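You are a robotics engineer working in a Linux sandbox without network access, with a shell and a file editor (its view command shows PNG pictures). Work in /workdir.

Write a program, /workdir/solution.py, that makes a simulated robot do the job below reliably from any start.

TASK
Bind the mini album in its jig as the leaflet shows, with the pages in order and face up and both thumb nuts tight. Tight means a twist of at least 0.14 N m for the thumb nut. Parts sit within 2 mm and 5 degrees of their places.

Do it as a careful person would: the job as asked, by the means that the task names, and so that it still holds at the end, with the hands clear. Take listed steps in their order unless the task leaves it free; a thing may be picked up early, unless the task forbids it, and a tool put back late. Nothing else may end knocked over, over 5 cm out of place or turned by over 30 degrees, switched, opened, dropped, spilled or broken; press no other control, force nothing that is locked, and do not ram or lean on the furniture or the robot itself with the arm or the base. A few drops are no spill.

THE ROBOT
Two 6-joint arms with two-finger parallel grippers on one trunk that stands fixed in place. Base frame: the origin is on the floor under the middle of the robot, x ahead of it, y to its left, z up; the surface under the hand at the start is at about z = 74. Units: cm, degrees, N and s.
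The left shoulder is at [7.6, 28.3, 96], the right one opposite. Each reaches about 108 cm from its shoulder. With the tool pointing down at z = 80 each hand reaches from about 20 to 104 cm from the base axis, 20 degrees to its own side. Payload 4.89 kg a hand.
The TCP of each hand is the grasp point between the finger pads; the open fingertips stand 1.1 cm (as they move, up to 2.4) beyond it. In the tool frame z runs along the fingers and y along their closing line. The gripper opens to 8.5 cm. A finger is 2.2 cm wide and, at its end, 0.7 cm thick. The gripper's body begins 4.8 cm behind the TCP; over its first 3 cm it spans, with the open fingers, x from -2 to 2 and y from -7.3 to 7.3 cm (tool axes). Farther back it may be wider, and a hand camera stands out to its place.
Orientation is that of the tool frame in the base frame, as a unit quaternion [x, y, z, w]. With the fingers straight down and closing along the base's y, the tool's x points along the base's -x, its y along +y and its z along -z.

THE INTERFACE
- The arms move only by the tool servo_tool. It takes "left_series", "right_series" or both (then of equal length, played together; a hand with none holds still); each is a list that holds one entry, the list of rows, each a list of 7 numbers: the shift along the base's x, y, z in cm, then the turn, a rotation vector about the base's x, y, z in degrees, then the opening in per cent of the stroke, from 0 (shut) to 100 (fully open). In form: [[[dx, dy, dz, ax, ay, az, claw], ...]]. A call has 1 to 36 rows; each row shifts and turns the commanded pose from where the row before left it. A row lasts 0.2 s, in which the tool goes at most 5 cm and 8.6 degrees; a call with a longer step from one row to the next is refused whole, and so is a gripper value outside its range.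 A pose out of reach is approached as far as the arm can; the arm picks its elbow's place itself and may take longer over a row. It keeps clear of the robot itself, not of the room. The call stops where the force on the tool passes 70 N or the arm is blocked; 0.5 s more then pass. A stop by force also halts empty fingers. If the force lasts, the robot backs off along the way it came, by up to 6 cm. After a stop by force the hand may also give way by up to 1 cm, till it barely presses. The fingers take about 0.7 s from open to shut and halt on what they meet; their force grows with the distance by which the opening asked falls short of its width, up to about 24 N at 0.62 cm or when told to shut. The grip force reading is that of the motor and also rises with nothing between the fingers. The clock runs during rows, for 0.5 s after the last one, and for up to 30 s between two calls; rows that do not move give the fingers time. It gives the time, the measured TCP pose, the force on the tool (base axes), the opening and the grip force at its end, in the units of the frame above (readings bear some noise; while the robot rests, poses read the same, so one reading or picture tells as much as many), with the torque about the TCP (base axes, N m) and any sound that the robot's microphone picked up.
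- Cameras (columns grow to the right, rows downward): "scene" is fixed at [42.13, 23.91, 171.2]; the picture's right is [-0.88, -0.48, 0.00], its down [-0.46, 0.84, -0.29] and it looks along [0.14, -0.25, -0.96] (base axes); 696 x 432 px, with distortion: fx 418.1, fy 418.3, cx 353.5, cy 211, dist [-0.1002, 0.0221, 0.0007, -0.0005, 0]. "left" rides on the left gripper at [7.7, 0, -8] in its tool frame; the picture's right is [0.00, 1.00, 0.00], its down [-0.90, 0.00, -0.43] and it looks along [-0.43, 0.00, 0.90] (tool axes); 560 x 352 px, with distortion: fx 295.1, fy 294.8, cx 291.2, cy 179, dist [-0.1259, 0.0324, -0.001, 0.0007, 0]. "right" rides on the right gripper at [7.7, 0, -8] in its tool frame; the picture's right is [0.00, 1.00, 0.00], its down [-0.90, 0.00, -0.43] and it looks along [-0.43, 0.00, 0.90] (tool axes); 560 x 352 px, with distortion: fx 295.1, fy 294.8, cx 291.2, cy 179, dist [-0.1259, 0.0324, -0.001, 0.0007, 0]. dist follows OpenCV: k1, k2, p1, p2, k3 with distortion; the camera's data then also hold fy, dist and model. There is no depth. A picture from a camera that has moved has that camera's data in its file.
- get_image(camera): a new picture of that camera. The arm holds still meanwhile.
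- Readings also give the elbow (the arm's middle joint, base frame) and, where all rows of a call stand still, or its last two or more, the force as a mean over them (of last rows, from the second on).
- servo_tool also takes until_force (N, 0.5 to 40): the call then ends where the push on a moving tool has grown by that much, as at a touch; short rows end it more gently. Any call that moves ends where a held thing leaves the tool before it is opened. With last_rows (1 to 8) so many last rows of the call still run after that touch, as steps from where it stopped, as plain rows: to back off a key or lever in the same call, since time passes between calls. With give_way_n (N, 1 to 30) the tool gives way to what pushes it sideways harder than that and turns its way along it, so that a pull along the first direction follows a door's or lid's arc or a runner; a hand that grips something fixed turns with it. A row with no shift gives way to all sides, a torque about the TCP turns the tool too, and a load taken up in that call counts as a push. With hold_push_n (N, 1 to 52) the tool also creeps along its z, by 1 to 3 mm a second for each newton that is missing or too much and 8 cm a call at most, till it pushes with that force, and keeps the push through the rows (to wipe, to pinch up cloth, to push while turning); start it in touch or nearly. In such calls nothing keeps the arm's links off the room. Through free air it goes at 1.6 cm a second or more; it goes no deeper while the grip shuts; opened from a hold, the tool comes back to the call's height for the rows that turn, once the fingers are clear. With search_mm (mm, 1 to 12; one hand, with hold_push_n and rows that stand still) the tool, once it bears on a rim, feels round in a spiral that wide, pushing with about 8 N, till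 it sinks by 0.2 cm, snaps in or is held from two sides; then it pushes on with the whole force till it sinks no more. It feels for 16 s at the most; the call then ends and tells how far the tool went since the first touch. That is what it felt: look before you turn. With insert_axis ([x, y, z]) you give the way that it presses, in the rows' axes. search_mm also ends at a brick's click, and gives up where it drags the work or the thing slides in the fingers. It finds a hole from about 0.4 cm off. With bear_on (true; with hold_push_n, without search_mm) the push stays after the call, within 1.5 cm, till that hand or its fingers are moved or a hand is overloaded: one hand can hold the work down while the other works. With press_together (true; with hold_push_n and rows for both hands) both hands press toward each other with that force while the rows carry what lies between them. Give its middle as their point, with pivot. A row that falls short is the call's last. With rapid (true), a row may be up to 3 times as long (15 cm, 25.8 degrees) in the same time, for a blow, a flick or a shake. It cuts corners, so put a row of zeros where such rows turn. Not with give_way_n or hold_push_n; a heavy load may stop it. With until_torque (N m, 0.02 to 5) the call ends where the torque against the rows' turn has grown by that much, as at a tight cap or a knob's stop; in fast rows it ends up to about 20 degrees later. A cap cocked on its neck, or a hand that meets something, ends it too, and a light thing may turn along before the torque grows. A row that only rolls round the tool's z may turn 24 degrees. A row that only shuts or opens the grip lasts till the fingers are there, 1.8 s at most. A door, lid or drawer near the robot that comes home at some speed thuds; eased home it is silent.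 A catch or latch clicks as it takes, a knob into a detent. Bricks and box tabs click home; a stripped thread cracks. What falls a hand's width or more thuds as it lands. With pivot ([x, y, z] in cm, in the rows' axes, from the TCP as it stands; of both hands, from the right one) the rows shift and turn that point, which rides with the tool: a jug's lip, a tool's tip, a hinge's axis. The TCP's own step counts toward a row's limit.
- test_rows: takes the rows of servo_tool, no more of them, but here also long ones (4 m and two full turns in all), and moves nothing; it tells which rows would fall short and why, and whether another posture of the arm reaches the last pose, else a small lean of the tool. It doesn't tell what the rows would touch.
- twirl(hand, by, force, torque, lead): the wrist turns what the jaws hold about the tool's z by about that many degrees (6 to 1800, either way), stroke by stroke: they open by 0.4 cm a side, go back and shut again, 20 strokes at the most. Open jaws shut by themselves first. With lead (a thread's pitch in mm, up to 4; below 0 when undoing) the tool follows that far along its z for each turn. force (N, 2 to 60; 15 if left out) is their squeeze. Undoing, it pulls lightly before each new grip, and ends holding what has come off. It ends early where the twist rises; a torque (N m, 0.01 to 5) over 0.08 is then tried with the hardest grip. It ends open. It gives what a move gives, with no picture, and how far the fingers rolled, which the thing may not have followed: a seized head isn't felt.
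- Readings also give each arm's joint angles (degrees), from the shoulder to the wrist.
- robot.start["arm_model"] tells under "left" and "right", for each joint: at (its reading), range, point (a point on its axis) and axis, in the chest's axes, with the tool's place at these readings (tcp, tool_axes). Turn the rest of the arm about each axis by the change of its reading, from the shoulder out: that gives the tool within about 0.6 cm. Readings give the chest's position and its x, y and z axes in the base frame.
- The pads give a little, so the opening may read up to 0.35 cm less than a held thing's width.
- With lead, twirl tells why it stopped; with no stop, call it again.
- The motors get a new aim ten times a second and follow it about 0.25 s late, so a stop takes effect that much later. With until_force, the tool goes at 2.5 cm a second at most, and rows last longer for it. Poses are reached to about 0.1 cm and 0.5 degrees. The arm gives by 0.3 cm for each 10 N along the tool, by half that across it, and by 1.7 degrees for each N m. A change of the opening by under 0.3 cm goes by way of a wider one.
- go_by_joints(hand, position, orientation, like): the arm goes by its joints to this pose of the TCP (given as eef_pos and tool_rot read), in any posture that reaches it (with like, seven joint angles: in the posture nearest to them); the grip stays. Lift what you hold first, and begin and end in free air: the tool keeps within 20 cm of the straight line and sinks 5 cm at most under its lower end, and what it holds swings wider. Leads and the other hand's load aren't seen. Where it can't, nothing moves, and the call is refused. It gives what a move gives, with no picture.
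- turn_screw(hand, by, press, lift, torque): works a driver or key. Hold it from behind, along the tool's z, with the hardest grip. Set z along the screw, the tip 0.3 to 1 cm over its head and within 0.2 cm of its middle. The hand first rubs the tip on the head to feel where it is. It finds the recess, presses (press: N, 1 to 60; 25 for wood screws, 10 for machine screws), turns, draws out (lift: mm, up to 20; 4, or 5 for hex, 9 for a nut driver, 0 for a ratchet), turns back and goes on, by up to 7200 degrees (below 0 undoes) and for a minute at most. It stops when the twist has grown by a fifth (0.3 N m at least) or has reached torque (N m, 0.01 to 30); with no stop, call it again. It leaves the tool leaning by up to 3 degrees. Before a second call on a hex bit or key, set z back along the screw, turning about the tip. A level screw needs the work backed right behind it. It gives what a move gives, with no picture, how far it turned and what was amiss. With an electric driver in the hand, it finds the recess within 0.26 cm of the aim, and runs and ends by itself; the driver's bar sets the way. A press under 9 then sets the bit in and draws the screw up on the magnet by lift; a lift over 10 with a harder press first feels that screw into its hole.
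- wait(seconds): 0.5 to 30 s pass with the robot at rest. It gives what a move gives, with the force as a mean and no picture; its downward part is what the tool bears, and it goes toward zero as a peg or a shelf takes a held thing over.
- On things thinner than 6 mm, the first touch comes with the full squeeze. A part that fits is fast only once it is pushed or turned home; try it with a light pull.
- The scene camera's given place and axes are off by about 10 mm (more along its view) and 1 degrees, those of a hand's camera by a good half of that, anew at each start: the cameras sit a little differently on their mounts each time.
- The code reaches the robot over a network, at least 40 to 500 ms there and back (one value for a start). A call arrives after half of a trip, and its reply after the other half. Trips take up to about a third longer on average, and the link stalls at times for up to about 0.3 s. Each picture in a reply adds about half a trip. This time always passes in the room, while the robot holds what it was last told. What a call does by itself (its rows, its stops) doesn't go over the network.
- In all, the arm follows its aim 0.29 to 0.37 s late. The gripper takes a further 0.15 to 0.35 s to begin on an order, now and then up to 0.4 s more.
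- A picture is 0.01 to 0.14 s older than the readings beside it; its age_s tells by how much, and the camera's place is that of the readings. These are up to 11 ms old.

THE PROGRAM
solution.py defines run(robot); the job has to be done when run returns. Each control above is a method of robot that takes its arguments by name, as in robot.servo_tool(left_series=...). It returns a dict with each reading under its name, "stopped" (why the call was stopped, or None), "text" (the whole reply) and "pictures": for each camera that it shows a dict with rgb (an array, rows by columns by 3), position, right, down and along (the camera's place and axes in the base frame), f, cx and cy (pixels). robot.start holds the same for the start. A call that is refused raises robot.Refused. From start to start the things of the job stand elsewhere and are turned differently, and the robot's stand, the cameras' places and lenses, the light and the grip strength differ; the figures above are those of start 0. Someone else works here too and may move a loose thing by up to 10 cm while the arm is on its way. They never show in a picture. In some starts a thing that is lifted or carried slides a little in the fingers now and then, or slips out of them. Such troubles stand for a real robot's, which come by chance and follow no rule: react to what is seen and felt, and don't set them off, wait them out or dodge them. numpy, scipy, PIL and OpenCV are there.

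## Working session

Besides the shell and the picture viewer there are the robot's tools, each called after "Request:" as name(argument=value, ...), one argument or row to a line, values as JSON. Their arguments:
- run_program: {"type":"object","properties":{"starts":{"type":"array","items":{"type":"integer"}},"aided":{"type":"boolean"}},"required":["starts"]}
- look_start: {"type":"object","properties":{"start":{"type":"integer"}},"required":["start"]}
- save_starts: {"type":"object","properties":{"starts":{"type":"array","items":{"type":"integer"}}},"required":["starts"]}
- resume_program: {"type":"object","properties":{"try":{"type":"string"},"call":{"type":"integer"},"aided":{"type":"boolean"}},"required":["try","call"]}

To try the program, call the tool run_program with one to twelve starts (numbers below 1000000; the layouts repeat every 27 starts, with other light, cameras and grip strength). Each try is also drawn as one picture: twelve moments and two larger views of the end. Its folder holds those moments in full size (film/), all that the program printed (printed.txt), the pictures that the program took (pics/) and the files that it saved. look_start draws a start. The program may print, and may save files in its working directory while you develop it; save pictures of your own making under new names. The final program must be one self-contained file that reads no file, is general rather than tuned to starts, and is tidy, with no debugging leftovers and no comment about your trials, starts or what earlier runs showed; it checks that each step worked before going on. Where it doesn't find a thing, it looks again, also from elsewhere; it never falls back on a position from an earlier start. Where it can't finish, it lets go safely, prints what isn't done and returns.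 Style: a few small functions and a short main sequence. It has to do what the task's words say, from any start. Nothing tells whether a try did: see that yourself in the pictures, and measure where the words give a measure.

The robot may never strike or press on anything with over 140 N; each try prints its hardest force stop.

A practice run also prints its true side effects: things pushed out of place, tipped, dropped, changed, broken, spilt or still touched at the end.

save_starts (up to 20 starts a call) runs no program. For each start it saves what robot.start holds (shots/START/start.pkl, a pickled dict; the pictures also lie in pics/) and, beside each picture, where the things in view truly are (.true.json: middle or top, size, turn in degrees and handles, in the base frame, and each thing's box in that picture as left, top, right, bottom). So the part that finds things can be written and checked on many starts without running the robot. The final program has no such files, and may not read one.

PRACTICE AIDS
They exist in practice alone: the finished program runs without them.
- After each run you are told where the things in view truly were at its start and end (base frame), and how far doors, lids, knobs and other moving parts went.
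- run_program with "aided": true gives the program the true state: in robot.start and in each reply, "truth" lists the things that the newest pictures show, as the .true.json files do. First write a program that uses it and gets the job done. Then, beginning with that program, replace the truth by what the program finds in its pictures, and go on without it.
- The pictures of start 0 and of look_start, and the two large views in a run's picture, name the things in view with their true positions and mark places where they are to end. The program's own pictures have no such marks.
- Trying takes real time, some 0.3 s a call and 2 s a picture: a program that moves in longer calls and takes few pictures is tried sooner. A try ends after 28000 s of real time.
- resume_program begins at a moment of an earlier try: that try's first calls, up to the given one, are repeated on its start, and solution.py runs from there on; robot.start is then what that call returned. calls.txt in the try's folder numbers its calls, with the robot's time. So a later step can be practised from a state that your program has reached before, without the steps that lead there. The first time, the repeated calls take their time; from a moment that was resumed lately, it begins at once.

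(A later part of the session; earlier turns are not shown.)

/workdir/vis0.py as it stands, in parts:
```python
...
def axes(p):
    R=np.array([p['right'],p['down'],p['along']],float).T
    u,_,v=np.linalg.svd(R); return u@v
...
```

View /workdir/my/a.png

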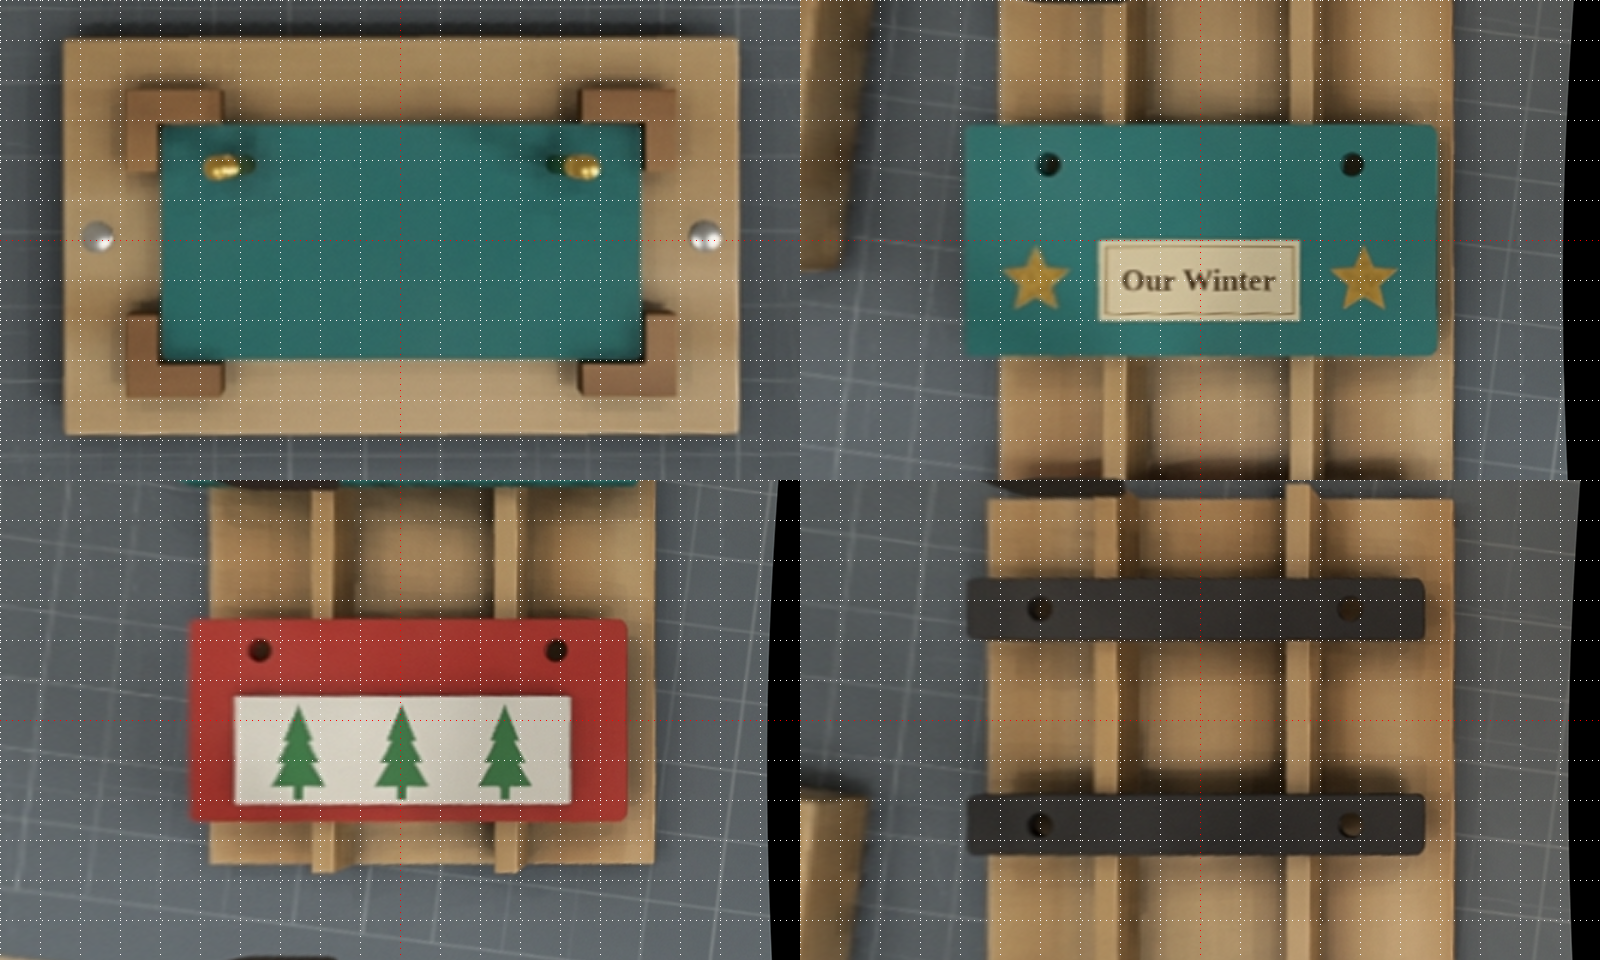

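```bash
cd /workdir; cat > /tmp/f.py <<'E'
import sys,json,re; sys.path.insert(0,'/workdir')
from vis0 import *
np.set_printoptions(precision=3,suppress=True,linewidth=170)
L=[list(r['pictures'].values())[0] for r in pickle.load(open('runs/003_start0/log.pkl','rb'))]
txt=open('runs/003_start0/printed.txt').read()
P=[eval(x) for x in re.findall(r'eef_pos: (\[.*?\])',txt)]; Q=[eval(x) for x in re.findall(r'tool_rot: (\[.*?\])',txt)]
a=np.radians(25.5); Rm=np.array([[0,1,0],[-np.cos(a),0,-np.sin(a)],[-np.sin(a),0,np.cos(a)]]).T
for p,x,q in zip(L,P,Q):
    Rt=axes(p)@Rm.T
    print(np.array(x),p['position']-Rt@[7.7,0,-8]-x,(Rot.from_matrix(Rt)*Rot.from_quat(q).inv()).as_rotvec(degrees=True))
E
python3 /tmp/f.py
```

```text
[65.9  -1.93 92.03] [0.067 0.001 0.037] [0.008 0.019 0.001]
[67.03 -1.94 81.95] [ 0.069 -0.031  0.019] [ 0.019  0.006 -0.029]
[65.96 -2.   82.07] [ 0.064 -0.015  0.035] [-0.134  0.075  0.047]
[65.95 -2.   82.02] [ 0.081 -0.042  0.053] [-0.01   0.063  0.054]
[72.07 -1.89 82.  ] [ 0.07  -0.032  0.047] [-0.088 -0.001  0.017]
[79.5  -3.98 79.05] [ 0.027 -0.069  0.047] [-0.101  0.064  0.021]
[ 74.09 -19.88  79.99] [ 0.075 -0.037  0.034] [-0.103  0.082  0.041]
[ 74.01 -19.96  79.97] [ 0.075 -0.041  0.043] [-0.091  0.013  0.095]
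[ 63.43 -21.27  80.07] [ 0.093 -0.033  0.026] [-0.051  0.065  0.093]
[ 54.47 -22.57  80.08] [ 0.073 -0.034  0.005] [-0.058  0.069  0.087]
[ 63.46 -21.33  91.94] [ 0.061 -0.022  0.008] [-0.119  0.005  0.077]
[62.95 19.57 91.93] [0.105 0.109 0.029] [ 0.03  -0.059  0.035]
[56.45 21.62 80.9 ] [0.084 0.077 0.031] [ 0.024 -0.035  0.053]
[71.69 17.14 80.98] [0.111 0.087 0.022] [ 0.021 -0.008  0.057]
[65.79 -1.76 82.08] [0.086 0.09  0.009] [ 0.026 -0.053  0.054]
```

```bash
cd /workdir; mkdir -p src; cat > src/a_geom.py <<'E'
"""Binds the mini album: threads pages, spacers and cover on the posts, then tightens both thumb nuts.

Poses are 4x4 matrices in the base frame (cm). A flat part has its origin in the middle of its top
face, x along its length, y toward its holes and z up. A nut has its origin in the middle of its top.
"""
from dataclasses import dataclass

import cv2
import numpy as np
from scipy.ndimage import gaussian_filter1d, map_coordinates
from scipy.optimize import least_squares
from scipy.spatial.transform import Rotation


@dataclass(frozen=True)
class Kind:
    """The shape and look of a part; `picture` is a patch of other colour (half length, from y, to y)."""
    name: str
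    colour: str
    length: float
    width: float
    thickness: float
    hole_y: float = 0.0
    picture: tuple = ()
    picture_height: float = 0.0
    ground: str = ""


PHOTO = (4.3, -2.15, 0.6)
BOARD = Kind("back board", "teal", 11.8, 5.8, 0.3, 1.9, ground="wood")
RED = Kind("red page", "red", 11.2, 5.2, 0.2, 1.9, PHOTO, 0.3)
YELLOW = Kind("yellow page", "yellow", 11.2, 5.2, 0.2, 1.9, PHOTO, 0.3)
BLUE = Kind("blue page", "blue", 11.2, 5.2, 0.2, 1.9, PHOTO, 0.3)
PINK = Kind("pink page", "pink", 11.2, 5.2, 0.2, 1.9)
COVER = Kind("cover", "teal", 11.8, 5.8, 0.3, 1.9, (2.5, -2.0, 0.0))
SPACER = Kind("spacer strip", "dark", 11.2, 1.5, 0.24)
NUT = Kind("thumb nut", "brass", 2.2, 2.2, 1.4)
LEAFLET_ORDER = (RED, SPACER, YELLOW, SPACER, BLUE, SPACER, PINK, COVER)

HOLE_X, HOLE_RADIUS = 3.8, 0.3
POST_HEIGHT = 2.9       # above the back board
TABLE_Z = 74.0
REST_HEIGHT = 1.2       # of the ribs and of the jig's plate, above the table


# ---------------------------------------------------------------- geometry

def pose(position=(0, 0, 0), rotvec=(0, 0, 0)):
    out = np.eye(4)
    out[:3, :3] = Rotation.from_rotvec(rotvec, degrees=True).as_matrix()
    out[:3, 3] = position
    return out


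def level(position, yaw):
    return pose(position, (0, 0, yaw))


def shifted(frame, shift):
    return pose(shift) @ frame


def raised(frame, height):
    return shifted(frame, (0, 0, height))


def turned(frame, rotvec, point):
    """The frame turned about a point; the rotation vector is in base axes."""
    return pose(point) @ pose(rotvec=rotvec) @ pose(-np.asarray(point)) @ frame


def apply(frame, points):
    return np.asarray(points, float) @ frame[:3, :3].T + frame[:3, 3]


def inverse(frame):
    return np.linalg.inv(frame)


def rotvec_of(frame):
    return Rotation.from_matrix(frame[:3, :3]).as_rotvec(degrees=True)


def yaw_of(frame):
    return np.degrees(np.arctan2(frame[1, 0], frame[0, 0]))


def tilt_of(frame):
    return np.degrees(np.arccos(min(1.0, abs(frame[2, 2]))))


def apart(a, b):
    """The level distance between two poses."""
    return np.linalg.norm(a[:2, 3] - b[:2, 3])


def holes(kind):
    return np.array([[-HOLE_X, kind.hole_y, 0], [HOLE_X, kind.hole_y, 0]])


FINGERS_DOWN = pose(rotvec=(0, 180, 0))
CAMERA_MOUNT = pose((7.7, 0, -8), (0, -25.5, 0)) @ pose(rotvec=(0, 0, 90))


def fingertip(opening):
    """How far the fingertips stand beyond the TCP; they swing forward as they shut."""
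    return np.sqrt(6.06 ** 2 - (opening / 2 - 0.5) ** 2) - 3.66
E
cat > src/b_vision.py <<'E'


# ---------------------------------------------------------------- pictures

COLOURS = {  # hue from, hue to, least and most saturation
    "red": (350, 374, 0.45, 1.0), "pink": (320, 362, 0.13, 0.43), "yellow": (41, 62, 0.52, 1.0),
    "blue": (210, 240, 0.42, 1.0), "teal": (155, 198, 0.33, 1.0), "wood": (10, 44, 0.17, 0.7),
    "brass": (37, 64, 0.47, 1.0)}
MAT_COLOUR = np.array([0.9, 1.0, 1.1])


class Shot:
    """A picture with its camera's pose, white balance and the region that the fingers hide."""

    def __init__(self, picture, camera=None, gain=1.0):
        self.picture = picture
        self.camera = self.given_pose(picture) if camera is None else camera
        self.size = np.array(picture["rgb"].shape[1::-1])
        self.hidden = np.zeros(picture["rgb"].shape[:2], np.uint8)
        self.tool = None
        self.balance(gain)

    @staticmethod
    def given_pose(picture):
        axes = np.array([picture["right"], picture["down"], picture["along"]], float).T
        return pose(picture["position"], Rotation.from_matrix(axes).as_rotvec(degrees=True))

    def balance(self, gain):
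        self.gain = gain
        self.rgb = (self.picture["rgb"] * gain).astype(np.float32)
        self.hsv = cv2.cvtColor(cv2.GaussianBlur(self.rgb, (0, 0), 0.7), cv2.COLOR_RGB2HSV)
        self.masks = {}

    def balance_on_mat(self, centre, reach):
        """Takes the bluer half of the greyish pixels round a place on the table to be the mat."""
        pixels, seen = self.plan(level((*centre[:2], TABLE_Z), 0), reach, 0.5, self.picture["rgb"])
        pixels = pixels[seen].astype(float)
        pixels = pixels[(pixels.min(1) > 0.55 * pixels.max(1)) & (pixels.min(1) > 45) & (pixels.max(1) < 235)]
        if len(pixels) > 200:
            ratios = pixels / pixels[:, 1:2]
            blueness = ratios[:, 2] / ratios[:, 0]
            self.balance(MAT_COLOUR / np.median(ratios[blueness >= np.median(blueness)], 0))

    def hide_fingers(self, opening):
        tip, inner = fingertip(opening), opening / 2
        for side in (-1, 1):
            for half, near, far, top, bottom in ((1.3, inner - 0.1, inner + 1.1, -2.0, tip + 0.1),
                                                 (1.5, inner + 0.3, inner + 2.6, -3.0, tip - 2.0),
                                                 (2.1, 0.0, inner + 2.8, -3.6, tip - 4.6)):
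                box = [(x, side * y, z) for x in (-half, half) for y in (near, far) for z in (top, bottom)]
                corners = np.clip(self.project(apply(self.tool, box)), -2000, 2000).astype(np.int32)
                cv2.fillConvexPoly(self.hidden, cv2.convexHull(corners), 1)

    def project(self, points, camera=None):
        local = apply(inverse(self.camera if camera is None else camera), points)
        x, y = np.moveaxis(local[..., :2] / np.maximum(local[..., 2:], 1e-3), -1, 0)
        k1, k2, p1, p2, k3 = self.picture["dist"]
        r2 = np.minimum(x * x + y * y, 4.0)
        radial = 1 + r2 * (k1 + r2 * (k2 + r2 * k3))
        u = x * radial + 2 * p1 * x * y + p2 * (r2 + 2 * x * x)
        v = y * radial + p1 * (r2 + 2 * y * y) + 2 * p2 * x * y
        return np.stack([self.picture["f"] * u + self.picture["cx"], self.picture["fy"] * v + self.picture["cy"]], -1)

    def sample(self, image, pixels):
        return map_coordinates(image, [pixels[..., 1], pixels[..., 0]], order=1, mode="nearest")

    def sees(self, pixels):
        return np.all((pixels > 1) & (pixels < self.size - 2), -1) & (self.sample(self.hidden, pixels) == 0)

    def plan(self, frame, reach, cell, image):
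        """The image laid on the xy plane of a frame (rows along y), and where the picture shows that plane."""
        steps = np.arange(-round(reach / cell), round(reach / cell) + 1) * cell
        x, y = np.meshgrid(steps, steps)
        pixels = self.project(apply(frame, np.stack([x, y, 0 * x], -1))).astype(np.float32)
        return cv2.remap(image, pixels[..., 0], pixels[..., 1], cv2.INTER_LINEAR), self.sees(pixels)

    def mask(self, colour):
        if colour not in self.masks:
            hue, saturation, value = np.moveaxis(self.hsv, -1, 0)
            if colour == "dark":
                around = cv2.morphologyEx(value, cv2.MORPH_CLOSE, np.ones((75, 75), np.uint8))
                found = (value < 0.66 * around) & (saturation < 0.32)
            else:
                first, last, least, most = COLOURS[colour]
                found = ((hue - first) % 360 < last - first) & (saturation > least) & (saturation <= most)
                found &= value > 25
            self.masks[colour] = found.astype(np.float32)
        return self.masks[colour]


def pattern(kind, x, y):
    """The regions that make up a part's look, as (colour, +1 if it is there or -1 if not, region)."""
    if kind is NUT:
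        radius = np.hypot(x, y)
        ring = (radius > 1.4) & (radius < 2.3)
        return [("brass", 1, radius < 0.95), ("brass", -1, ring), ("teal", -1, ring), ("wood", -1, ring)]
    outside = np.maximum(abs(x) - kind.length / 2, abs(y) - kind.width / 2)
    body, ring = outside < -0.1, (outside > 0.1) & (outside < 0.9)
    regions = [(kind.colour, -1, ring & (abs(x) > kind.length / 2)), (kind.colour, -1, ring & (abs(x) < kind.length / 2))]
    if kind.picture:
        half, low, high = kind.picture
        patch = np.maximum(abs(x) - half, abs(y - (low + high) / 2) - (high - low) / 2)
        regions.append((kind.colour, -1, patch < -0.2))
        body &= patch > 0.15
    else:
        regions.append((kind.colour, 1, body & (abs(x) < 2.2) & (abs(y) < 1.8)))
    if kind.ground:
        regions.append((kind.ground, 1, (outside > 0.4) & (outside < 1.4)))
    return regions + [(kind.colour, 1, body & (x < 0)), (kind.colour, 1, body & (x >= 0))]


def match(shot, kind, frame, reach, turns=None, least=0.25):
    """Where the part's look fits on the xy plane of a frame, as (score, pose), the best first."""
    cell = 0.25 if reach > 15 else 0.15
    half = int((kind.length / 2 + 2.2) / cell)
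    if turns is None:
        turns = [0] if kind is NUT else np.arange(0, 360 if kind.picture else 180, 5)
    x, y = np.meshgrid(*[np.arange(-half, half + 1) * cell] * 2)
    plans, best, best_turn = {}, -1.0, 0.0
    for turn in turns:
        cos, sin = np.cos(np.radians(turn)), np.sin(np.radians(turn))
        scores = []
        for colour, sign, region in pattern(kind, cos * x + sin * y, cos * y - sin * x):
            if colour not in plans:
                mask, seen = shot.plan(frame, reach + half * cell, cell, shot.mask(colour))
                plans[colour] = (2 * mask - 1) * seen
            kernel = (sign * region / region.sum()).astype(np.float32)
            scores.append(cv2.matchTemplate(plans[colour], kernel, cv2.TM_CCORR))
        score = 0.6 * np.min(scores, 0) + 0.4 * np.mean(scores, 0)
        best_turn = np.where(score > best, turn, best_turn)
        best = np.maximum(best, score)
    found = []
    while best.max() > least and len(found) < 8:
        row, column = np.unravel_index(best.argmax(), best.shape)
        place = (np.array([column, row]) - len(best) // 2) * cell
        found.append((best[row, column], frame @ level((*place, 0), best_turn[row, column])))
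        rows, columns = np.ogrid[:len(best), :len(best)]
        local = apply(level((0, 0, 0), -best_turn[row, column]),
                      np.stack(np.broadcast_arrays(columns - column, rows - row, 0), -1) * cell)
        best[(abs(local[..., 0]) < 0.9 * kind.length) & (abs(local[..., 1]) < 0.9 * kind.width)] = -1
    return found


def holes_first(shot, kind, part):
    """Of the two ways round that a plain rectangle can lie, the one with dark spots where the holes are."""
    def brightness(frame):
        spots = holes(kind)[:, None] + 0.4 * np.array([(x, y, 0) for x in np.linspace(-1, 1, 7) for y in np.linspace(-1, 1, 7)])
        values = shot.sample(shot.hsv[..., 2], shot.project(apply(frame, spots)))
        return np.mean(np.percentile(values, 8, axis=1) / np.percentile(values, 75, axis=1))
    return min((part, part @ level((0, 0, 0), 180)), key=brightness)


def outline(kind):
    """Points on the edges of a part's top face, with their normals that point out of the material."""
    angles = np.arange(24) * np.pi / 12
    circle = np.stack([np.cos(angles), np.sin(angles), 0 * angles], 1)
    if kind is NUT:
        return circle * kind.width / 2, circle
    a, b = kind.length / 2, kind.width / 2
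    points, normals = [], []
    for side in (-1, 1):
        points += [(u, side * b, 0) for u in np.linspace(0.5 - a, a - 0.5, 20)]
        points += [(side * a, u, 0) for u in np.linspace(0.35 - b, b - 0.35, 10)]
        normals += [(0, side, 0)] * 20 + [(side, 0, 0)] * 10
    points, normals = np.array(points, float), np.array(normals, float)
    if kind is BOARD:
        free = np.where(normals[:, 0] == 0, abs(points[:, 0]) < 4.1, abs(points[:, 1]) < 1.5)
        return points[free], normals[free]
    rims = [centre + HOLE_RADIUS * circle[::2] for centre in holes(kind)]
    return np.vstack([points, *rims]), np.vstack([normals, -circle[::2], -circle[::2]])


def find_edges(shot, kind, part, reach):
    """Looks `reach` pixels to both sides of the outline; gives model points, found pixels and pixel normals."""
    points, normals = outline(kind)
    pixels = shot.project(apply(part, points))
    tangent = shot.project(apply(part, points + 0.01 * np.cross((0, 0, 1), normals))) - pixels
    outward = tangent[:, ::-1] * (1, -1) / np.linalg.norm(tangent, axis=1, keepdims=True)
    outward *= np.sign(np.sum(outward * (shot.project(apply(part, points + 0.01 * normals)) - pixels), 1))[:, None]
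    lower = points - (0, 0, kind.thickness)
    wall = np.sum(outward * (shot.project(apply(part, lower)) - pixels), 1)
    on_rim = np.sum(normals * points, 1) < kind.width / 2 - 0.01 if kind is NUT else np.hypot(
        abs(points[:, 0]) - HOLE_X, points[:, 1] - kind.hole_y) < HOLE_RADIUS + 0.01
    usable = wall < 0.8 if reach < 6 else ~on_rim & (wall < 8)
    if kind is SPACER:  # its walls are as dark as its top, so their lower edge is what shows
        points = np.where(wall[:, None] > 0, lower, points)
        pixels = shot.project(apply(part, points))
        usable |= ~on_rim
    steps = np.arange(-reach - 3, reach + 3.01, 0.25)
    lines = pixels[:, None] + steps[None, :, None] * outward[:, None]
    colours = np.stack([shot.sample(shot.rgb[..., channel], lines) for channel in range(3)], -1)
    slope = 4 * np.linalg.norm(gaussian_filter1d(colours, 3, axis=1, order=1), axis=2)
    own, seen = shot.sample(shot.mask(kind.colour), lines), shot.sees(lines)
    middle, before, after = slope[:, 12:-12], slope[:, 11:-13], slope[:, 13:-11]
    merit = middle * (middle >= before) * (middle > after) * own[:, :-24] * (1 - 0.7 * own[:, 24:])
    merit *= seen[:, :-24] & seen[:, 24:]
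    at = np.arange(len(points)), merit.argmax(1)
    bend = np.minimum(before[at] - 2 * middle[at] + after[at], -1e-6)
    offset = steps[12:-12][at[1]] + 0.125 * (before[at] - after[at]) / bend
    usable &= shot.sees(pixels)
    good = usable & (merit[at] > 2.0)
    return points[good], (pixels + offset[:, None] * outward)[good], outward[good], usable.sum()


def edge_errors(shot, part, edges, camera=None):
    points, pixels, outward, _ = edges
    return np.sum((shot.project(apply(part, points), camera) - pixels) * outward, 1)


def refine(shots, kind, part, slack, reaches=(14, 8, 4, 2.5)):
    """Fits the outline to the pictures. `slack` is the doubt in the first pose (its own axes; cm, degrees).

    Gives the pose and the share of the outline that agrees with it."""
    change = np.zeros(6)
    for reach in reaches:
        edges = [find_edges(shot, kind, part @ pose(change[:3], change[3:]), reach) for shot in shots]

        def errors(trial):
            frame = part @ pose(trial[:3], trial[3:])
            return np.concatenate([edge_errors(shot, frame, found) for shot, found in zip(shots, edges)])

        for _ in range(3):
            weight = 1 / np.sqrt(1 + (errors(change) / (reach / 5)) ** 2) / (reach / 3)
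            change = least_squares(lambda trial: np.r_[errors(trial) * weight, trial / slack], change, max_nfev=4).x
    agree = np.sum(abs(errors(change)) < 1.0) / max(sum(found[3] for found in edges), 8 if kind is NUT else 25)
    return part @ pose(change[:3], change[3:]), agree


def calibrate(shots, board):
    """Finds the camera's true place on its hand together with the board's pose, from several views of the board."""
    views = [refine([shot], BOARD, guess, (2, 2, 1, 2, 2, 5))[0] for shot, guess in zip(shots, board)]
    edges = [find_edges(shot, BOARD, view, 2.5) for shot, view in zip(shots, views)]
    start = level((*views[0][:2, 3], TABLE_Z + REST_HEIGHT + BOARD.thickness), yaw_of(views[0]))
    slack = np.array([1, 1, 1, 2, 2, 2, 5, 5, 0.1, 10])

    def unpack(x):
        return CAMERA_MOUNT @ pose(x[:3], x[3:6]), start @ level(x[6:9], x[9])

    def errors(x):
        mount, frame = unpack(x)
        return np.concatenate([edge_errors(shot, frame, found, shot.tool @ mount) for shot, found in zip(shots, edges)])

    x = np.zeros(10)
    for scale in (100, 2, 0.7, 0.4, 0.4):
        weight = 1 / np.sqrt(1 + (errors(x) / scale) ** 2)
        x = least_squares(lambda trial: np.r_[errors(trial) * weight, trial / slack], x).x
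    return *unpack(x), np.median(abs(errors(x)))
E
cat > /tmp/t.py <<'E'
import pickle,time,sys
exec(open('src/a_geom.py').read()+open('src/b_vision.py').read())
np.set_printoptions(precision=2,suppress=True,linewidth=170)
truth=pickle.load(open('truth.pkl','rb'))
for i in range(int(sys.argv[1]),int(sys.argv[2])):
    s=pickle.load(open(f'shots/{i}/start.pkl','rb')); d=truth[i%27]
    sh=Shot(s['pictures']['scene']); t0=time.time()
    sh.balance_on_mat((75,0),25)
    m=match(sh,BOARD,level((75,0,75.5),0),35)
    out=[f"{i} jig {[round(float(a),2) for a,_ in m]}"]
    if d['back']: out.append(str(m[0][1][:2,3]-d['back'][0]['centre'][:2]))
    c=m[0][1][:3,3]
    sh.balance_on_mat(c,15)
    for n,k in dict(red=RED,yellow=YELLOW,blue=BLUE,pink=PINK,cover=COVER,spacer=SPACER,nut=NUT).items():
        m=match(sh,k,level((c[0],c[1],75.4),0),42)
        m=[(a,p) for a,p in m if -20<p[0,3]-c[0]<23]
        ok=[round(float(a),2) for a,p in m if any(np.hypot(*(p[:2,3]-o['centre'][:2]))<3.5 for o in d[n])]
        bad=[(round(float(a),2),*np.round(p[:2,3]-c[:2]).astype(int).tolist()) for a,p in m if not any(np.hypot(*(p[:2,3]-o['centre'][:2]))<3.5 for o in d[n])]
        out.append(f"{n[:3]} {ok}"+(f" BAD{bad}" if bad else ''))
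    print(' '.join(out),round(time.time()-t0,1),flush=True)
E
python3 /tmp/t.py 0 14
```

```text
0 jig [0.88] [ 0.9 -0.5] red [0.81] yel [0.69] blu [0.73] pin [0.96] cov [0.35] spa [0.43, 0.42] BAD[(0.58, 20, 39)] nut [0.83, 0.77] BAD[(0.55, 3, 26), (0.54, 0, 15), (0.43, 6, 24), (0.42, 2, 15), (0.35, 4, 19), (0.35, 4, 21)] 2.5
1 jig [0.85] [1.65 0.5 ] red [0.81] yel [0.69] blu [0.64] pin [0.86] cov [0.79] spa [0.44, 0.41] BAD[(0.39, 21, -40)] nut [0.85, 0.74] BAD[(0.52, 6, 34), (0.49, 10, 34), (0.44, 10, 24), (0.36, 12, 29), (0.35, 13, 24), (0.33, 11, 32)] 2.3
2 jig [0.78] [-2.35  0.75] red [] yel [0.82] blu [0.55] pin [0.91] cov [0.71] BAD[(0.28, -2, 0)] spa [] BAD[(0.38, -19, -14), (0.34, -15, 34), (0.34, 20, -38)] nut [0.57, 0.54] BAD[(0.57, 2, 20), (0.57, 3, 30), (0.45, 4, 20), (0.43, 6, 30), (0.38, 5, 24), (0.36, 6, 27)] 2.3
3 jig [0.85] [-0.35 -0.75] red [0.83] yel [0.87] blu [0.78] pin [0.96] cov [0.8] spa [] BAD[(0.54, -19, -37), (0.52, 6, -9), (0.52, -16, -42), (0.5, -19, -12), (0.48, -19, 19), (0.48, 17, 42), (0.46, 21, -4)] nut [0.66, 0.52] BAD[(0.57, 8, 18), (0.55, 9, 28), (0.46, 11, 18), (0.43, 12, 28), (0.37, 11, 22), (0.36, 11, 24)] 2.2
4 jig [0.85] [ 1.4  -0.75] red [0.44] yel [0.74] blu [0.67] pin [0.96] cov [0.75] spa [0.48] BAD[(0.53, 2, -10), (0.47, -19, -34), (0.41, -20, -11), (0.4, 6, -5)] nut [0.61, 0.53] BAD[(0.57, 6, 21), (0.53, 5, 32), (0.43, 9, 21), (0.41, 8, 32), (0.36, 9, 26), (0.34, 8, 28)] 2.2
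5 jig [0.85] [-0.85  0.5 ] red [0.56] yel [0.68] blu [0.75] pin [0.9] cov [0.8] spa [0.53] BAD[(0.59, -19, -15), (0.56, -19, 28), (0.53, -19, 8), (0.52, 0, -31), (0.49, -15, 30), (0.48, 2, -10), (0.46, 21, 2)] nut [0.4] BAD[(0.6, 0, 34), (0.46, 4, 24), (0.45, 3, 35), (0.35, 7, 25), (0.33, 6, 29), (0.3, 4, 32)] 2.1
6 jig [0.83] [-1.1 -1.5] red [0.9] yel [0.82] blu [0.63] pin [0.93] cov [0.78] spa [] BAD[(0.45, -14, -42), (0.42, 5, -42), (0.41, 10, -24)] nut [0.71, 0.62] BAD[(0.58, 2, 27), (0.48, 3, 17), (0.47, 5, 27), (0.38, 5, 17), (0.35, 6, 22), (0.34, 5, 24)] 2.2
7 jig [0.8] [-0.35 -1.75] red [0.65] yel [0.77] blu [0.39] pin [0.92] cov [0.74] BAD[(0.26, -2, 0)] spa [] BAD[(0.47, -19, -2), (0.43, -20, -21), (0.4, -20, -38), (0.34, 18, 42)] nut [0.64, 0.61] BAD[(0.56, 6, 30), (0.54, 6, 20), (0.44, 9, 30), (0.44, 9, 20), (0.37, 9, 24), (0.34, 10, 22)] 2.1
8 jig [0.84] [ 0.65 -1.75] red [0.74] yel [0.68] blu [0.61] pin [0.95] cov [0.72] spa [0.45, 0.44, 0.43] BAD[(0.65, -20, -32), (0.48, -20, -4)] nut [0.43] BAD[(0.55, 8, 33), (0.53, 9, 23), (0.43, 12, 23), (0.43, 10, 33), (0.38, 12, 28), (0.35, 11, 30), (0.34, 12, 26)] 2.1
9 jig [0.8] [0.65 1.25] red [] yel [0.76] blu [0.64] pin [0.94] cov [0.47] BAD[(0.26, -2, 0)] spa [] BAD[(0.58, 12, -19), (0.54, 14, -23), (0.49, 6, -4), (0.49, 16, -40), (0.49, 2, -9), (0.48, 21, -12), (0.48, 6, 6)] nut [0.4] BAD[(0.57, 10, 32), (0.53, 10, 21), (0.45, 13, 31), (0.43, 12, 21), (0.36, 13, 26), (0.34, 13, 28), (0.32, 13, 24)] 2.1
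10 jig [0.83] [-0.35  3.5 ] red [] BAD[(0.79, -3, -29)] yel [] BAD[(0.78, 12, 19)] blu [] BAD[(0.65, -5, 23)] pin [] BAD[(0.97, 3, 21)] cov [0.72] BAD[(0.25, -2, 0)] spa [0.51] BAD[(0.61, 21, -15), (0.52, -3, 30), (0.51, 21, 39), (0.44, -19, 22)] nut [] BAD[(0.68, 17, 4), (0.57, 12, 24), (0.56, 9, 14), (0.45, 11, 14), (0.43, 14, 24), (0.36, 13, 18), (0.35, 14, 21), (0.34, 12, 16)] 2.3
11 jig [0.8] [0.65 1.5 ] red [0.79] yel [0.76] blu [0.7] pin [0.94] cov [0.74] BAD[(0.26, -2, 0)] spa [] BAD[(0.66, 12, -17), (0.57, 14, -21), (0.55, 9, -22), (0.49, 18, -21), (0.47, -6, 30), (0.44, -19, 29), (0.43, 19, -14)] nut [0.69, 0.35] BAD[(0.57, 7, 18), (0.55, 7, 28), (0.44, 10, 18), (0.43, 10, 28), (0.36, 10, 21), (0.36, 10, 24)] 2.4
12 jig [0.87] [ 0.9  -0.25] red [0.87] yel [0.77] blu [0.71] pin [0.88] cov [0.83] spa [0.56] BAD[(0.7, -3, -42), (0.64, 16, -42), (0.62, 16, -15), (0.59, 22, 37), (0.57, -7, -19), (0.57, 20, -38), (0.57, 0, -10)] nut [0.75, 0.33] BAD[(0.61, 7, 32), (0.51, 4, 21), (0.48, 10, 30), (0.39, 6, 21), (0.35, 8, 26), (0.34, 8, 24)] 2.3
13 jig [0.91] [2.15 0.75] red [0.81] yel [] BAD[(0.55, 6, 28)] blu [0.73] pin [0.92] cov [0.82] spa [0.49, 0.48, 0.39] BAD[(0.53, 21, -39), (0.44, -11, -24), (0.4, 22, 40)] nut [0.78, 0.67] BAD[(0.55, 2, 33), (0.5, 6, 22), (0.41, 5, 34), (0.4, 9, 24), (0.33, 8, 28), (0.33, 7, 30)] 2.3
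```

```bash
cd /workdir; python3 - <<'E'
s=open('src/b_vision.py').read()
s=s.replace('''                around = cv2.morphologyEx(value, cv2.MORPH_CLOSE, np.ones((75, 75), np.uint8))
                found = (value < 0.66 * around) & (saturation < 0.32)
''','''                mat = (abs(hue - 210) < 40) & (abs(saturation - 0.2) < 0.12) & (value > 50) & (self.hidden == 0)
                usual = np.median(value[mat]) if mat.sum() > 500 else 0.8 * np.median(value)
                found = (value < 0.72 * usual) & (saturation < 0.33)
''')
s=s.replace('''        return [("brass", 1, radius < 0.95), ("brass", -1, ring), ("teal", -1, ring), ("wood", -1, ring)]
''','''        sectors = [("brass", -1, ring & (along > radius / 2)) for along in (x, -x, y, -y)]
        return [("brass", 1, radius < 0.95)] + sectors
''')
s=s.replace('''    regions = [(kind.colour, -1, ring & (abs(x) > kind.length / 2)), (kind.colour, -1, ring & (abs(x) < kind.length / 2))]
''','''    regions = [(kind.colour, -1, ring & side) for side in
               (abs(x) > kind.length / 2, y > kind.width / 2, y < -kind.width / 2)]
''')
open('src/b_vision.py','w').write(s)
E
cat > src/c_hand.py <<'E'


# ---------------------------------------------------------------- the arms

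STROKE = 8.5
PAN_AXIS, SHOULDER_Z = (6.0, 42.0), 96.0
ARM_LENGTH, WRIST_ASIDE, WRIST_OUT, TOOL_LENGTH = 81.7, 13.3, 10.0, 24.2


class Trouble(Exception):
    """A step did not work."""


class Hand:
    """One arm with its gripper and camera. `tool` is the measured pose and `aim` the commanded one."""

    def __init__(self, robot, side):
        self.robot, self.side = robot, side
        self.sign = 1 if side == "left" else -1
        self.read(robot.start)
        self.aim, self.opening = self.tool, self.width
        self.mount, self.gain = CAMERA_MOUNT, 1.0
        given = Shot.given_pose(robot.start["pictures"][side]) @ inverse(CAMERA_MOUNT)
        self.picture_offset = self.tool[:3, 3] - given[:3, 3]

    def read(self, reply):
        rotation = Rotation.from_quat(reply[self.side + "_tool_rot"])
        self.tool = pose(reply[self.side + "_eef_pos"], rotation.as_rotvec(degrees=True))
        self.width = reply[self.side + "_width"]
        self.force = np.array(reply.get(self.side + "_mean force", reply[self.side + "_force"]))
        self.stopped = reply["stopped"]
        return reply

    def look(self):
        picture = self.robot.get_image(camera=self.side)["pictures"][self.side]
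        tool = shifted(Shot.given_pose(picture) @ inverse(CAMERA_MOUNT), self.picture_offset)
        shot = Shot(picture, tool @ self.mount, self.gain)
        shot.tool = tool
        shot.hide_fingers(self.width)
        return shot

    def spare_reach(self, tool):
        """By how much the arm could still stretch at this pose."""
        wrist = tool[:3, 3] - TOOL_LENGTH * tool[:3, 2] - (PAN_AXIS[0], self.sign * PAN_AXIS[1], SHOULDER_Z)
        pan = np.arctan2(wrist[1], wrist[0]) + self.sign * np.arcsin(min(1.0, WRIST_ASIDE / np.hypot(*wrist[:2])))
        aside = np.array([-np.sin(pan), np.cos(pan), 0])
        outward = np.cross(tool[:3, 2], aside)
        end = wrist - aside * (wrist @ aside) - WRIST_OUT * outward / np.linalg.norm(outward)
        return ARM_LENGTH - np.linalg.norm(end)

    def leaned(self, tool, point, spare=1.0):
        """The pose, leaned about a point away from the shoulder by as little as brings it within reach."""
        x, y = tool[:2, 3] - (PAN_AXIS[0], self.sign * PAN_AXIS[1])
        for angle in range(46):
            trial = turned(tool, angle * np.array([y, -x, 0]) / np.hypot(x, y), point)
            if self.spare_reach(trial) > spare:
                break
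        return trial

    def lean_and_yaw(self, tool):
        """An orientation as a lean and a yaw that lies within the range of the wrist."""
        axis = np.cross((0, 0, -1), tool[:3, 2])
        lean = axis / max(np.linalg.norm(axis), 1e-9) * tilt_of(tool)
        middle = -15 * self.sign
        yaw = yaw_of(pose(rotvec=-lean) @ tool @ FINGERS_DOWN)
        return np.r_[lean, (yaw - middle + 180) % 360 - 180 + middle]

    def rows(self, start, goal, step):
        first, last = self.lean_and_yaw(start), self.lean_and_yaw(goal)
        shift = goal[:3, 3] - start[:3, 3]
        count = int(max(np.linalg.norm(shift) / step, np.linalg.norm(last - first) / 7.5)) + 1
        turns = [pose(rotvec=way[:3]) @ level((0, 0, 0), way[3]) for way in np.linspace(first, last, count + 1)]
        claw = float(np.clip(100 * self.opening / STROKE, 0, 100))
        return [[*(shift / count).tolist(), *rotvec_of(b @ inverse(a)).tolist(), claw] for a, b in zip(turns, turns[1:])]

    def move(self, *goals, opening=None, step=4.0, still=0, **guard):
        """Goes through the poses, then rests for `still` rows. Tells whether nothing stopped it."""
        self.opening = self.opening if opening is None else opening
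        way = [self.aim, *goals] + [goals[-1] if goals else self.aim] * still
        rows = [row for start, goal in zip(way, way[1:]) for row in self.rows(start, goal, step)]
        for first in range(0, len(rows), 36):
            self.read(self.robot.servo_tool(**{self.side + "_series": [rows[first:first + 36]]}, **guard))
            if self.stopped:
                self.aim = self.tool
                return False
        self.aim = way[-1]
        return True

    def grip(self, opening):
        return self.move(opening=opening, still=3)

    def home_in(self, goal, tolerance=0.04):
        """Corrects the aim until the measured pose is at the goal; the joints stick by about a millimetre."""
        for _ in range(6):
            error = goal[:3, 3] - self.tool[:3, 3]
            twist = rotvec_of(goal @ inverse(self.tool))
            if np.linalg.norm(error[:2]) < tolerance and abs(error[2]) < 2 * tolerance and np.linalg.norm(twist) < 0.4:
                break
            if not self.move(shifted(turned(self.aim, 0.7 * twist, self.aim[:3, 3]), 0.7 * error), still=1):
                return False
        return True
E
cat > dev.py <<'E'


# ---- development only
import pickle as _pk, time as _time, traceback as _tb
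np.set_printoptions(precision=2, suppress=True, linewidth=200)
LOG = []
_look = Hand.look
def _look2(self):
    s = _look(self)
    import sys
    LOG.append(dict(who=sys._getframe(1).f_code.co_name, side=self.side, picture=s.picture, tool=s.tool, mount=self.mount, gain=self.gain, width=self.width))
    return s
Hand.look = _look2
def P(f):
    return '[%.2f %.2f %.2f | %.1f t%.1f]' % (*f[:3, 3], yaw_of(f), tilt_of(f))
def V(f):
    return '%s %s' % (f[:3, 3], rotvec_of(f))
def state(tag, h):
    print(tag, h.tool[:3, 3], 'F', h.force, 'w', h.width, (h.stopped or '')[:90])
def save():
    _pk.dump(LOG, open('log.pkl', 'wb'))
E
cat > exp1.py <<'E'

def view(hand, target, yaw, height, tilt=0.0):
    tool = level(target + (0, 0, height), yaw) @ FINGERS_DOWN
    tool = turned(tool, tilt * tool[:3, 1], target)
    return hand.leaned(tool, target)

def calib(hand, guess):
    own = -90 * hand.sign
    c = guess[:3, 3]
    shots, boards = [], []
    for yaw, height, tilt in ((0, 16, 0), (-0.6 * own, 9, 0), (0, 7, 0), (0, 8, 22), (own / 2, 8, -12), (own, 12, 20), (own, 6.5, 0)):
        hand.move(view(hand, c, yaw, height, tilt), still=1)
        s = hand.look()
        if not shots:
            s.balance_on_mat(c, 15); hand.gain = s.gain
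        m = match(s, BOARD, level(c, 0), 6)
        b = holes_first(s, BOARD, m[0][1]); c = b[:3, 3]
        print('  cal', round(m[0][0], 2), P(b))
        shots.append(s); boards.append(b)
    hand.mount, board, err = calibrate(shots, boards)
    print('mount', V(inverse(CAMERA_MOUNT) @ hand.mount), P(board), err)
    return board

def main(robot):
    R = Hand(robot, 'right')
    board = calib(R, level((66, -2, 75.5), -90))
    floor = board[2, 3]
    for kind, guess in ((RED, level((54.5, -22.5, 75.4), -83)), (SPACER, level((71.9, -20.2, 75.44), -83))):
        G = level((0, 0, 0), 180) @ FINGERS_DOWN
        R.move(raised(R.aim, 2), raised(guess @ G, 6.5), opening=kind.width + 1.6, still=1)
        s = R.look()
        m = match(s, kind, guess, 2)
        part = m[0][1]
        part, q = refine([s], kind, part, (1, 1, .1, .5, .5, 5))
        print(kind.name, m[0][0], P(part), q)
        print('   free', *[V(inverse(part) @ a) + str(b) for a, b in [refine([s], kind, part, (1, 1, 1, 10, 10, 5), (4, 2.5))]])
        part = level(part[:3, 3], yaw_of(part))
        grip = raised(part @ G, fingertip(kind.width) - kind.thickness - 0.3)
        R.move(raised(grip, 1.5)); R.move(grip, step=0.5, still=1, until_force=6); R.home_in(grip, 0.06); state('down', R)
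        R.grip(0); state('grip', R)
        held = inverse(R.tool) @ part
        R.move(raised(grip, 4.5), step=1.5, still=2); state('lift', R)
        s = R.look(); now, q = refine([s], kind, s.tool @ held, (.5, .1, .3, 5, 5, 1))
        print('  in hand', V(inverse(s.tool @ held) @ now), q, inverse(s.tool)[:3] @ now[:, 3])
        held = inverse(s.tool) @ now
        seat = board @ pose((0, BOARD.hole_y - kind.hole_y, floor - board[2, 3] + kind.thickness))
        top = board[2, 3] + POST_HEIGHT + kind.thickness - seat[2, 3]
        R.move(raised(seat, top + 1.2) @ inverse(held), step=3, still=1)
        s = R.look(); now, q = refine([s], kind, s.tool @ held, (.5, .1, .3, 5, 5, 1))
        print('  in hand', V(inverse(s.tool @ held) @ now), q)
        held = inverse(s.tool) @ now
        goal = raised(seat, top + 0.25) @ inverse(held)
        R.move(goal, still=1); R.home_in(goal); state('hover', R); print(goal[:3, 3])
        for dz in (0.3, 0.2, 0.2, 0.3, 0.5, 0.5):
            R.move(raised(R.aim, -dz), step=0.1, still=3, until_force=8); state('  in', R)
        R.look()
        R.move(raised(R.aim, -1.5), step=0.1, until_force=5); state('  end', R)
        print('  part height above seat', (R.tool @ held)[2, 3] - seat[2, 3])
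        R.move(raised(R.aim, 0.08), still=2); state('  end', R)
        R.grip(kind.width + 0.5); state('  open', R)
        R.move(raised(R.aim, 4.5), step=1.5, still=1); R.grip(8.5)
        s = R.look(); now, q = refine([s], kind, seat, (.5, .5, .5, 5, 5, 2))
        print('  placed', V(inverse(seat) @ now), q)
        floor += kind.thickness

def run(robot):
    try: main(robot)
    finally: save()
E
cat src/a_geom.py src/b_vision.py src/c_hand.py dev.py exp1.py > solution.py; python3 -c "
exec(open('solution.py').read()); print(CAMERA_MOUNT)
import pickle
class R: start=pickle.load(open('shots/0/start.pkl','rb'))
for s in ('left','right'):
    h=Hand(R,s); print(h.spare_reach(h.tool), h.picture_offset, h.lean_and_yaw(h.tool), 81.7-np.sqrt(42.5**2+39.2**2+2*42.5*39.2*np.cos(np.radians(R.start[s+'_joint angles'][3]))))"
```

```text
[[ 0.   -0.9  -0.43  7.7 ]
 [ 1.    0.    0.    0.  ]
 [ 0.   -0.43  0.9  -8.  ]
 [ 0.    0.    0.    1.  ]]
40.17091230915999 [-0.11 -0.09  0.03] [ 0. -0.  0.  0.] 40.19794568423233
25.1461727798114 [-0.06  0.03 -0.03] [ 0. -0.  0.  0.] 25.204508821027787
```

Request:
run_program(
  starts=[0],
)

```text
start 0: the program ran to its end; ended at 99 s after 71 calls; force stops 0; side effects: none; picture: runs/005_start0/film.png
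truly, at the start (base frame, cm): album page middle [54.5, -22.5, 75.4], turned -83.0 degrees; spacer strip middle [75.6, 15.8, 75.3], turned -106.0 degrees; album page middle [68.6, 17.9, 75.4], turned -106.0 degrees; spacer strip middle [71.9, -20.2, 75.3], turned -83.0 degrees; album page middle [52.5, 22.7, 75.4], turned -106.0 degrees; spacer strip middle [77.1, -19.5, 75.3], turned -83.0 degrees; album page middle [60.6, 20.3, 75.3], turned -106.0 degrees; album cover middle [63.4, -21.3, 75.3], turned -83.0 degrees; thumb nut middle [84.6, 25.1, 74.7], turned 131.0 degrees; thumb nut middle [79.4, -4.0, 74.7], turned -101.0 degrees; ribbed rest middle [65.4, -21.0, 74.6], turned -83.0 degrees; album back board middle [66.1, -2.0, 76.8], turned -90.0 degrees; ribbed rest middle [63.3, 19.5, 74.6], turned -106.0 degrees
truly, at the end (base frame, cm): album page middle [55.8, -20.5, 75.4], turned -83.0 degrees; spacer strip middle [75.6, 15.8, 75.3], turned -106.0 degrees; album page middle [68.6, 17.9, 75.4], turned -106.0 degrees; spacer strip middle [68.0, -2.0, 75.6], turned -90.0 degrees; album page middle [52.5, 22.7, 75.4], turned -106.0 degrees; spacer strip middle [77.1, -19.5, 75.3], turned -83.0 degrees; album page middle [60.6, 20.3, 75.3], turned -106.0 degrees; album cover middle [63.4, -21.3, 75.3], turned -83.0 degrees; thumb nut middle [84.6, 25.1, 74.7], turned 131.0 degrees; thumb nut middle [79.4, -4.0, 74.7], turned -101.0 degrees; album back board middle [66.1, -2.0, 76.8], turned -90.0 degrees; ribbed rest middle [65.4, -21.0, 74.6], turned -83.0 degrees; ribbed rest middle [63.3, 19.5, 74.6], turned -106.0 degrees; leaflet middle [100.6, -2.1, 87.1], turned -90.0 degrees
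.0]
  cal 0.95 [66.00 -2.00 75.50 | -90.0 t0.0]
mount [ 0.   -0.17  0.44] [-0.12 -0.27  0.58] [66.11 -2.03 75.43 | -90.2 t0.0] 0.17059574757873947
red page 0.97504437 [54.54 -22.47 75.36 | -82.9 t0.4] 0.868421052631579
   free [-0.   -0.   -0.02] [ 0.5   0.23 -0.02]0.881578947368421
down [ 54.53 -22.51  76.81] F [ 0.8 -0.1 -0.5] w 6.8 
grip [ 54.53 -22.5   76.83] F [ 0.19 -0.27 -0.01] w 5.22 
lift [ 54.43 -22.48  81.3 ] F [-0.18  0.02 -0.28] w 5.22 
  in hand [-0.04 -0.03 -0.01] [ 1.67  0.19 -0.08] 0.72 [-0.07  0.02  1.48]
  in hand [0. 0. 0.] [ 0.  0. -0.] 0.0
hover [66.16 -2.12 80.24] F [-0.2 -0.1  0.2] w 0.0 
[66.17 -2.08 80.26]
  in [66.18 -2.11 79.93] F [ 0.15  0.06 -0.04] w 0.0 
  in [66.22 -2.03 79.78] F [-0.12  0.08 -0.19] w 0.0 
  in [66.23 -2.03 79.6 ] F [-0.26  0.33 -0.11] w 0.0 
  in [66.23 -2.02 79.22] F [-0.21 -0.26  0.14] w 0.0 
  in [66.22 -2.04 78.76] F [ 0.01  0.2  -0.21] w 0.0 
  in [66.28 -2.13 78.31] F [0.31 0.08 0.25] w 0.0 
  end [66.25 -2.05 77.89] F [0.5 0.2 0.7] w 0.0 stopped in row 9 (right hand): the force on the tool changed by as much as was asked; the 
  part height above seat 0.7804701731074744
  end [66.2  -2.07 77.9 ] F [ 0.04 -0.33  0.33] w 0.0 
  open [66.19 -2.06 77.91] F [-0.37 -0.08  0.37] w 5.68 
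  placed [0. 0. 0.] [0. 0. 0.] 0.0
spacer strip 0.9566133 [71.91 -20.21 75.39 | -82.9 t0.0] 0.9605263157894737
   free [-0.02 -0.   -0.09] [ 0.29  0.69 -0.01]0.9473684210526315
down [ 71.85 -20.21  77.24] F [-0.7  0.4  0.3] w 3.13 
grip [ 71.85 -20.21  77.24] F [-0.33 -0.24 -0.05] w 1.47 
lift [ 71.93 -20.23  81.69] F [-0.2   0.18  0.09] w 1.47 
  in hand [ 0.   -0.07 -0.07] [-0.78  0.61 -0.4 ] 1.0 [ 0.01 -0.    1.92]
  in hand [ 0.01 -0.    0.03] [ 0.48 -0.56 -0.  ] 1.0
hover [68.03 -1.98 80.73] F [-1.2  0.4  0.5] w 1.47 
[68.01 -2.01 80.72]
  in [68.03 -2.   80.41] F [-0.44  0.05  0.3 ] w 1.47 
  in [68.02 -1.99 80.24] F [ 0.02 -0.01  0.05] w 1.47 
  in [68.03 -1.98 80.03] F [ 0.25  0.07 -0.51] w 1.47 
  in [68.03 -1.97 79.65] F [-0.11 -0.32  0.  ] w 1.47 
  in [68.   -2.   79.14] F [ 0.07  0.   -0.03] w 1.47 
  in [67.99 -2.01 78.69] F [ 0.07 -0.01 -0.35] w 1.47 
  end [68.08 -2.   77.91] F [-0.3  0.3  0.4] w 1.47 stopped in row 14 (right hand): the force on the tool changed by as much as was asked; the
  part height above seat 0.14166542803042148
  end [67.98 -2.   77.93] F [-0.06 -0.44  0.16] w 1.47 
  open [67.98 -2.   77.93] F [ 0.11  0.25 -0.31] w 1.98 
  placed [-0.09 -0.02 -0.27] [1.06 0.9  0.24] 0.881578947368421
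```

```bash
cd /workdir; head -30 $(ls -d runs/* | tail -1)/printed.txt
```

```text
  cal 0.97 [66.15 -2.00 75.50 | -90.0 t0.0]
  cal 0.96 [66.30 -2.15 75.50 | -90.0 t0.0]
  cal 0.88 [66.15 -2.00 75.50 | -90.0 t0.0]
  cal 0.92 [66.30 -2.00 75.50 | -90.0 t0.0]
  cal 0.89 [66.00 -2.00 75.50 | -90.0 t0.0]
  cal 0.97 [66.00 -2.00 75.50 | -90.0 t0.0]
  cal 0.95 [66.00 -2.00 75.50 | -90.0 t0.0]
mount [ 0.   -0.17  0.44] [-0.12 -0.27  0.58] [66.11 -2.03 75.43 | -90.2 t0.0] 0.17059574757873947
red page 0.97504437 [54.54 -22.47 75.36 | -82.9 t0.4] 0.868421052631579
   free [-0.   -0.   -0.02] [ 0.5   0.23 -0.02]0.881578947368421
down [ 54.53 -22.51  76.81] F [ 0.8 -0.1 -0.5] w 6.8 
grip [ 54.53 -22.5   76.83] F [ 0.19 -0.27 -0.01] w 5.22 
lift [ 54.43 -22.48  81.3 ] F [-0.18  0.02 -0.28] w 5.22 
  in hand [-0.04 -0.03 -0.01] [ 1.67  0.19 -0.08] 0.72 [-0.07  0.02  1.48]
  in hand [0. 0. 0.] [ 0.  0. -0.] 0.0
hover [66.16 -2.12 80.24] F [-0.2 -0.1  0.2] w 0.0 
[66.17 -2.08 80.26]
  in [66.18 -2.11 79.93] F [ 0.15  0.06 -0.04] w 0.0 
  in [66.22 -2.03 79.78] F [-0.12  0.08 -0.19] w 0.0 
  in [66.23 -2.03 79.6 ] F [-0.26  0.33 -0.11] w 0.0 
  in [66.23 -2.02 79.22] F [-0.21 -0.26  0.14] w 0.0 
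  in [66.22 -2.04 78.76] F [ 0.01  0.2  -0.21] w 0.0 
  in [66.28 -2.13 78.31] F [0.31 0.08 0.25] w 0.0 
  end [66.25 -2.05 77.89] F [0.5 0.2 0.7] w 0.0 stopped in row 9 (right hand): the force on the tool changed by as much as was asked; the 
  part height above seat 0.7804701731074744
  end [66.2  -2.07 77.9 ] F [ 0.04 -0.33  0.33] w 0.0 
  open [66.19 -2.06 77.91] F [-0.37 -0.08  0.37] w 5.68 
  placed [0. 0. 0.] [0. 0. 0.] 0.0
spacer strip 0.9566133 [71.91 -20.21 75.39 | -82.9 t0.0] 0.9605263157894737
   free [-0.02 -0.   -0.09] [ 0.29  0.69 -0.01]0.9473684210526315
```

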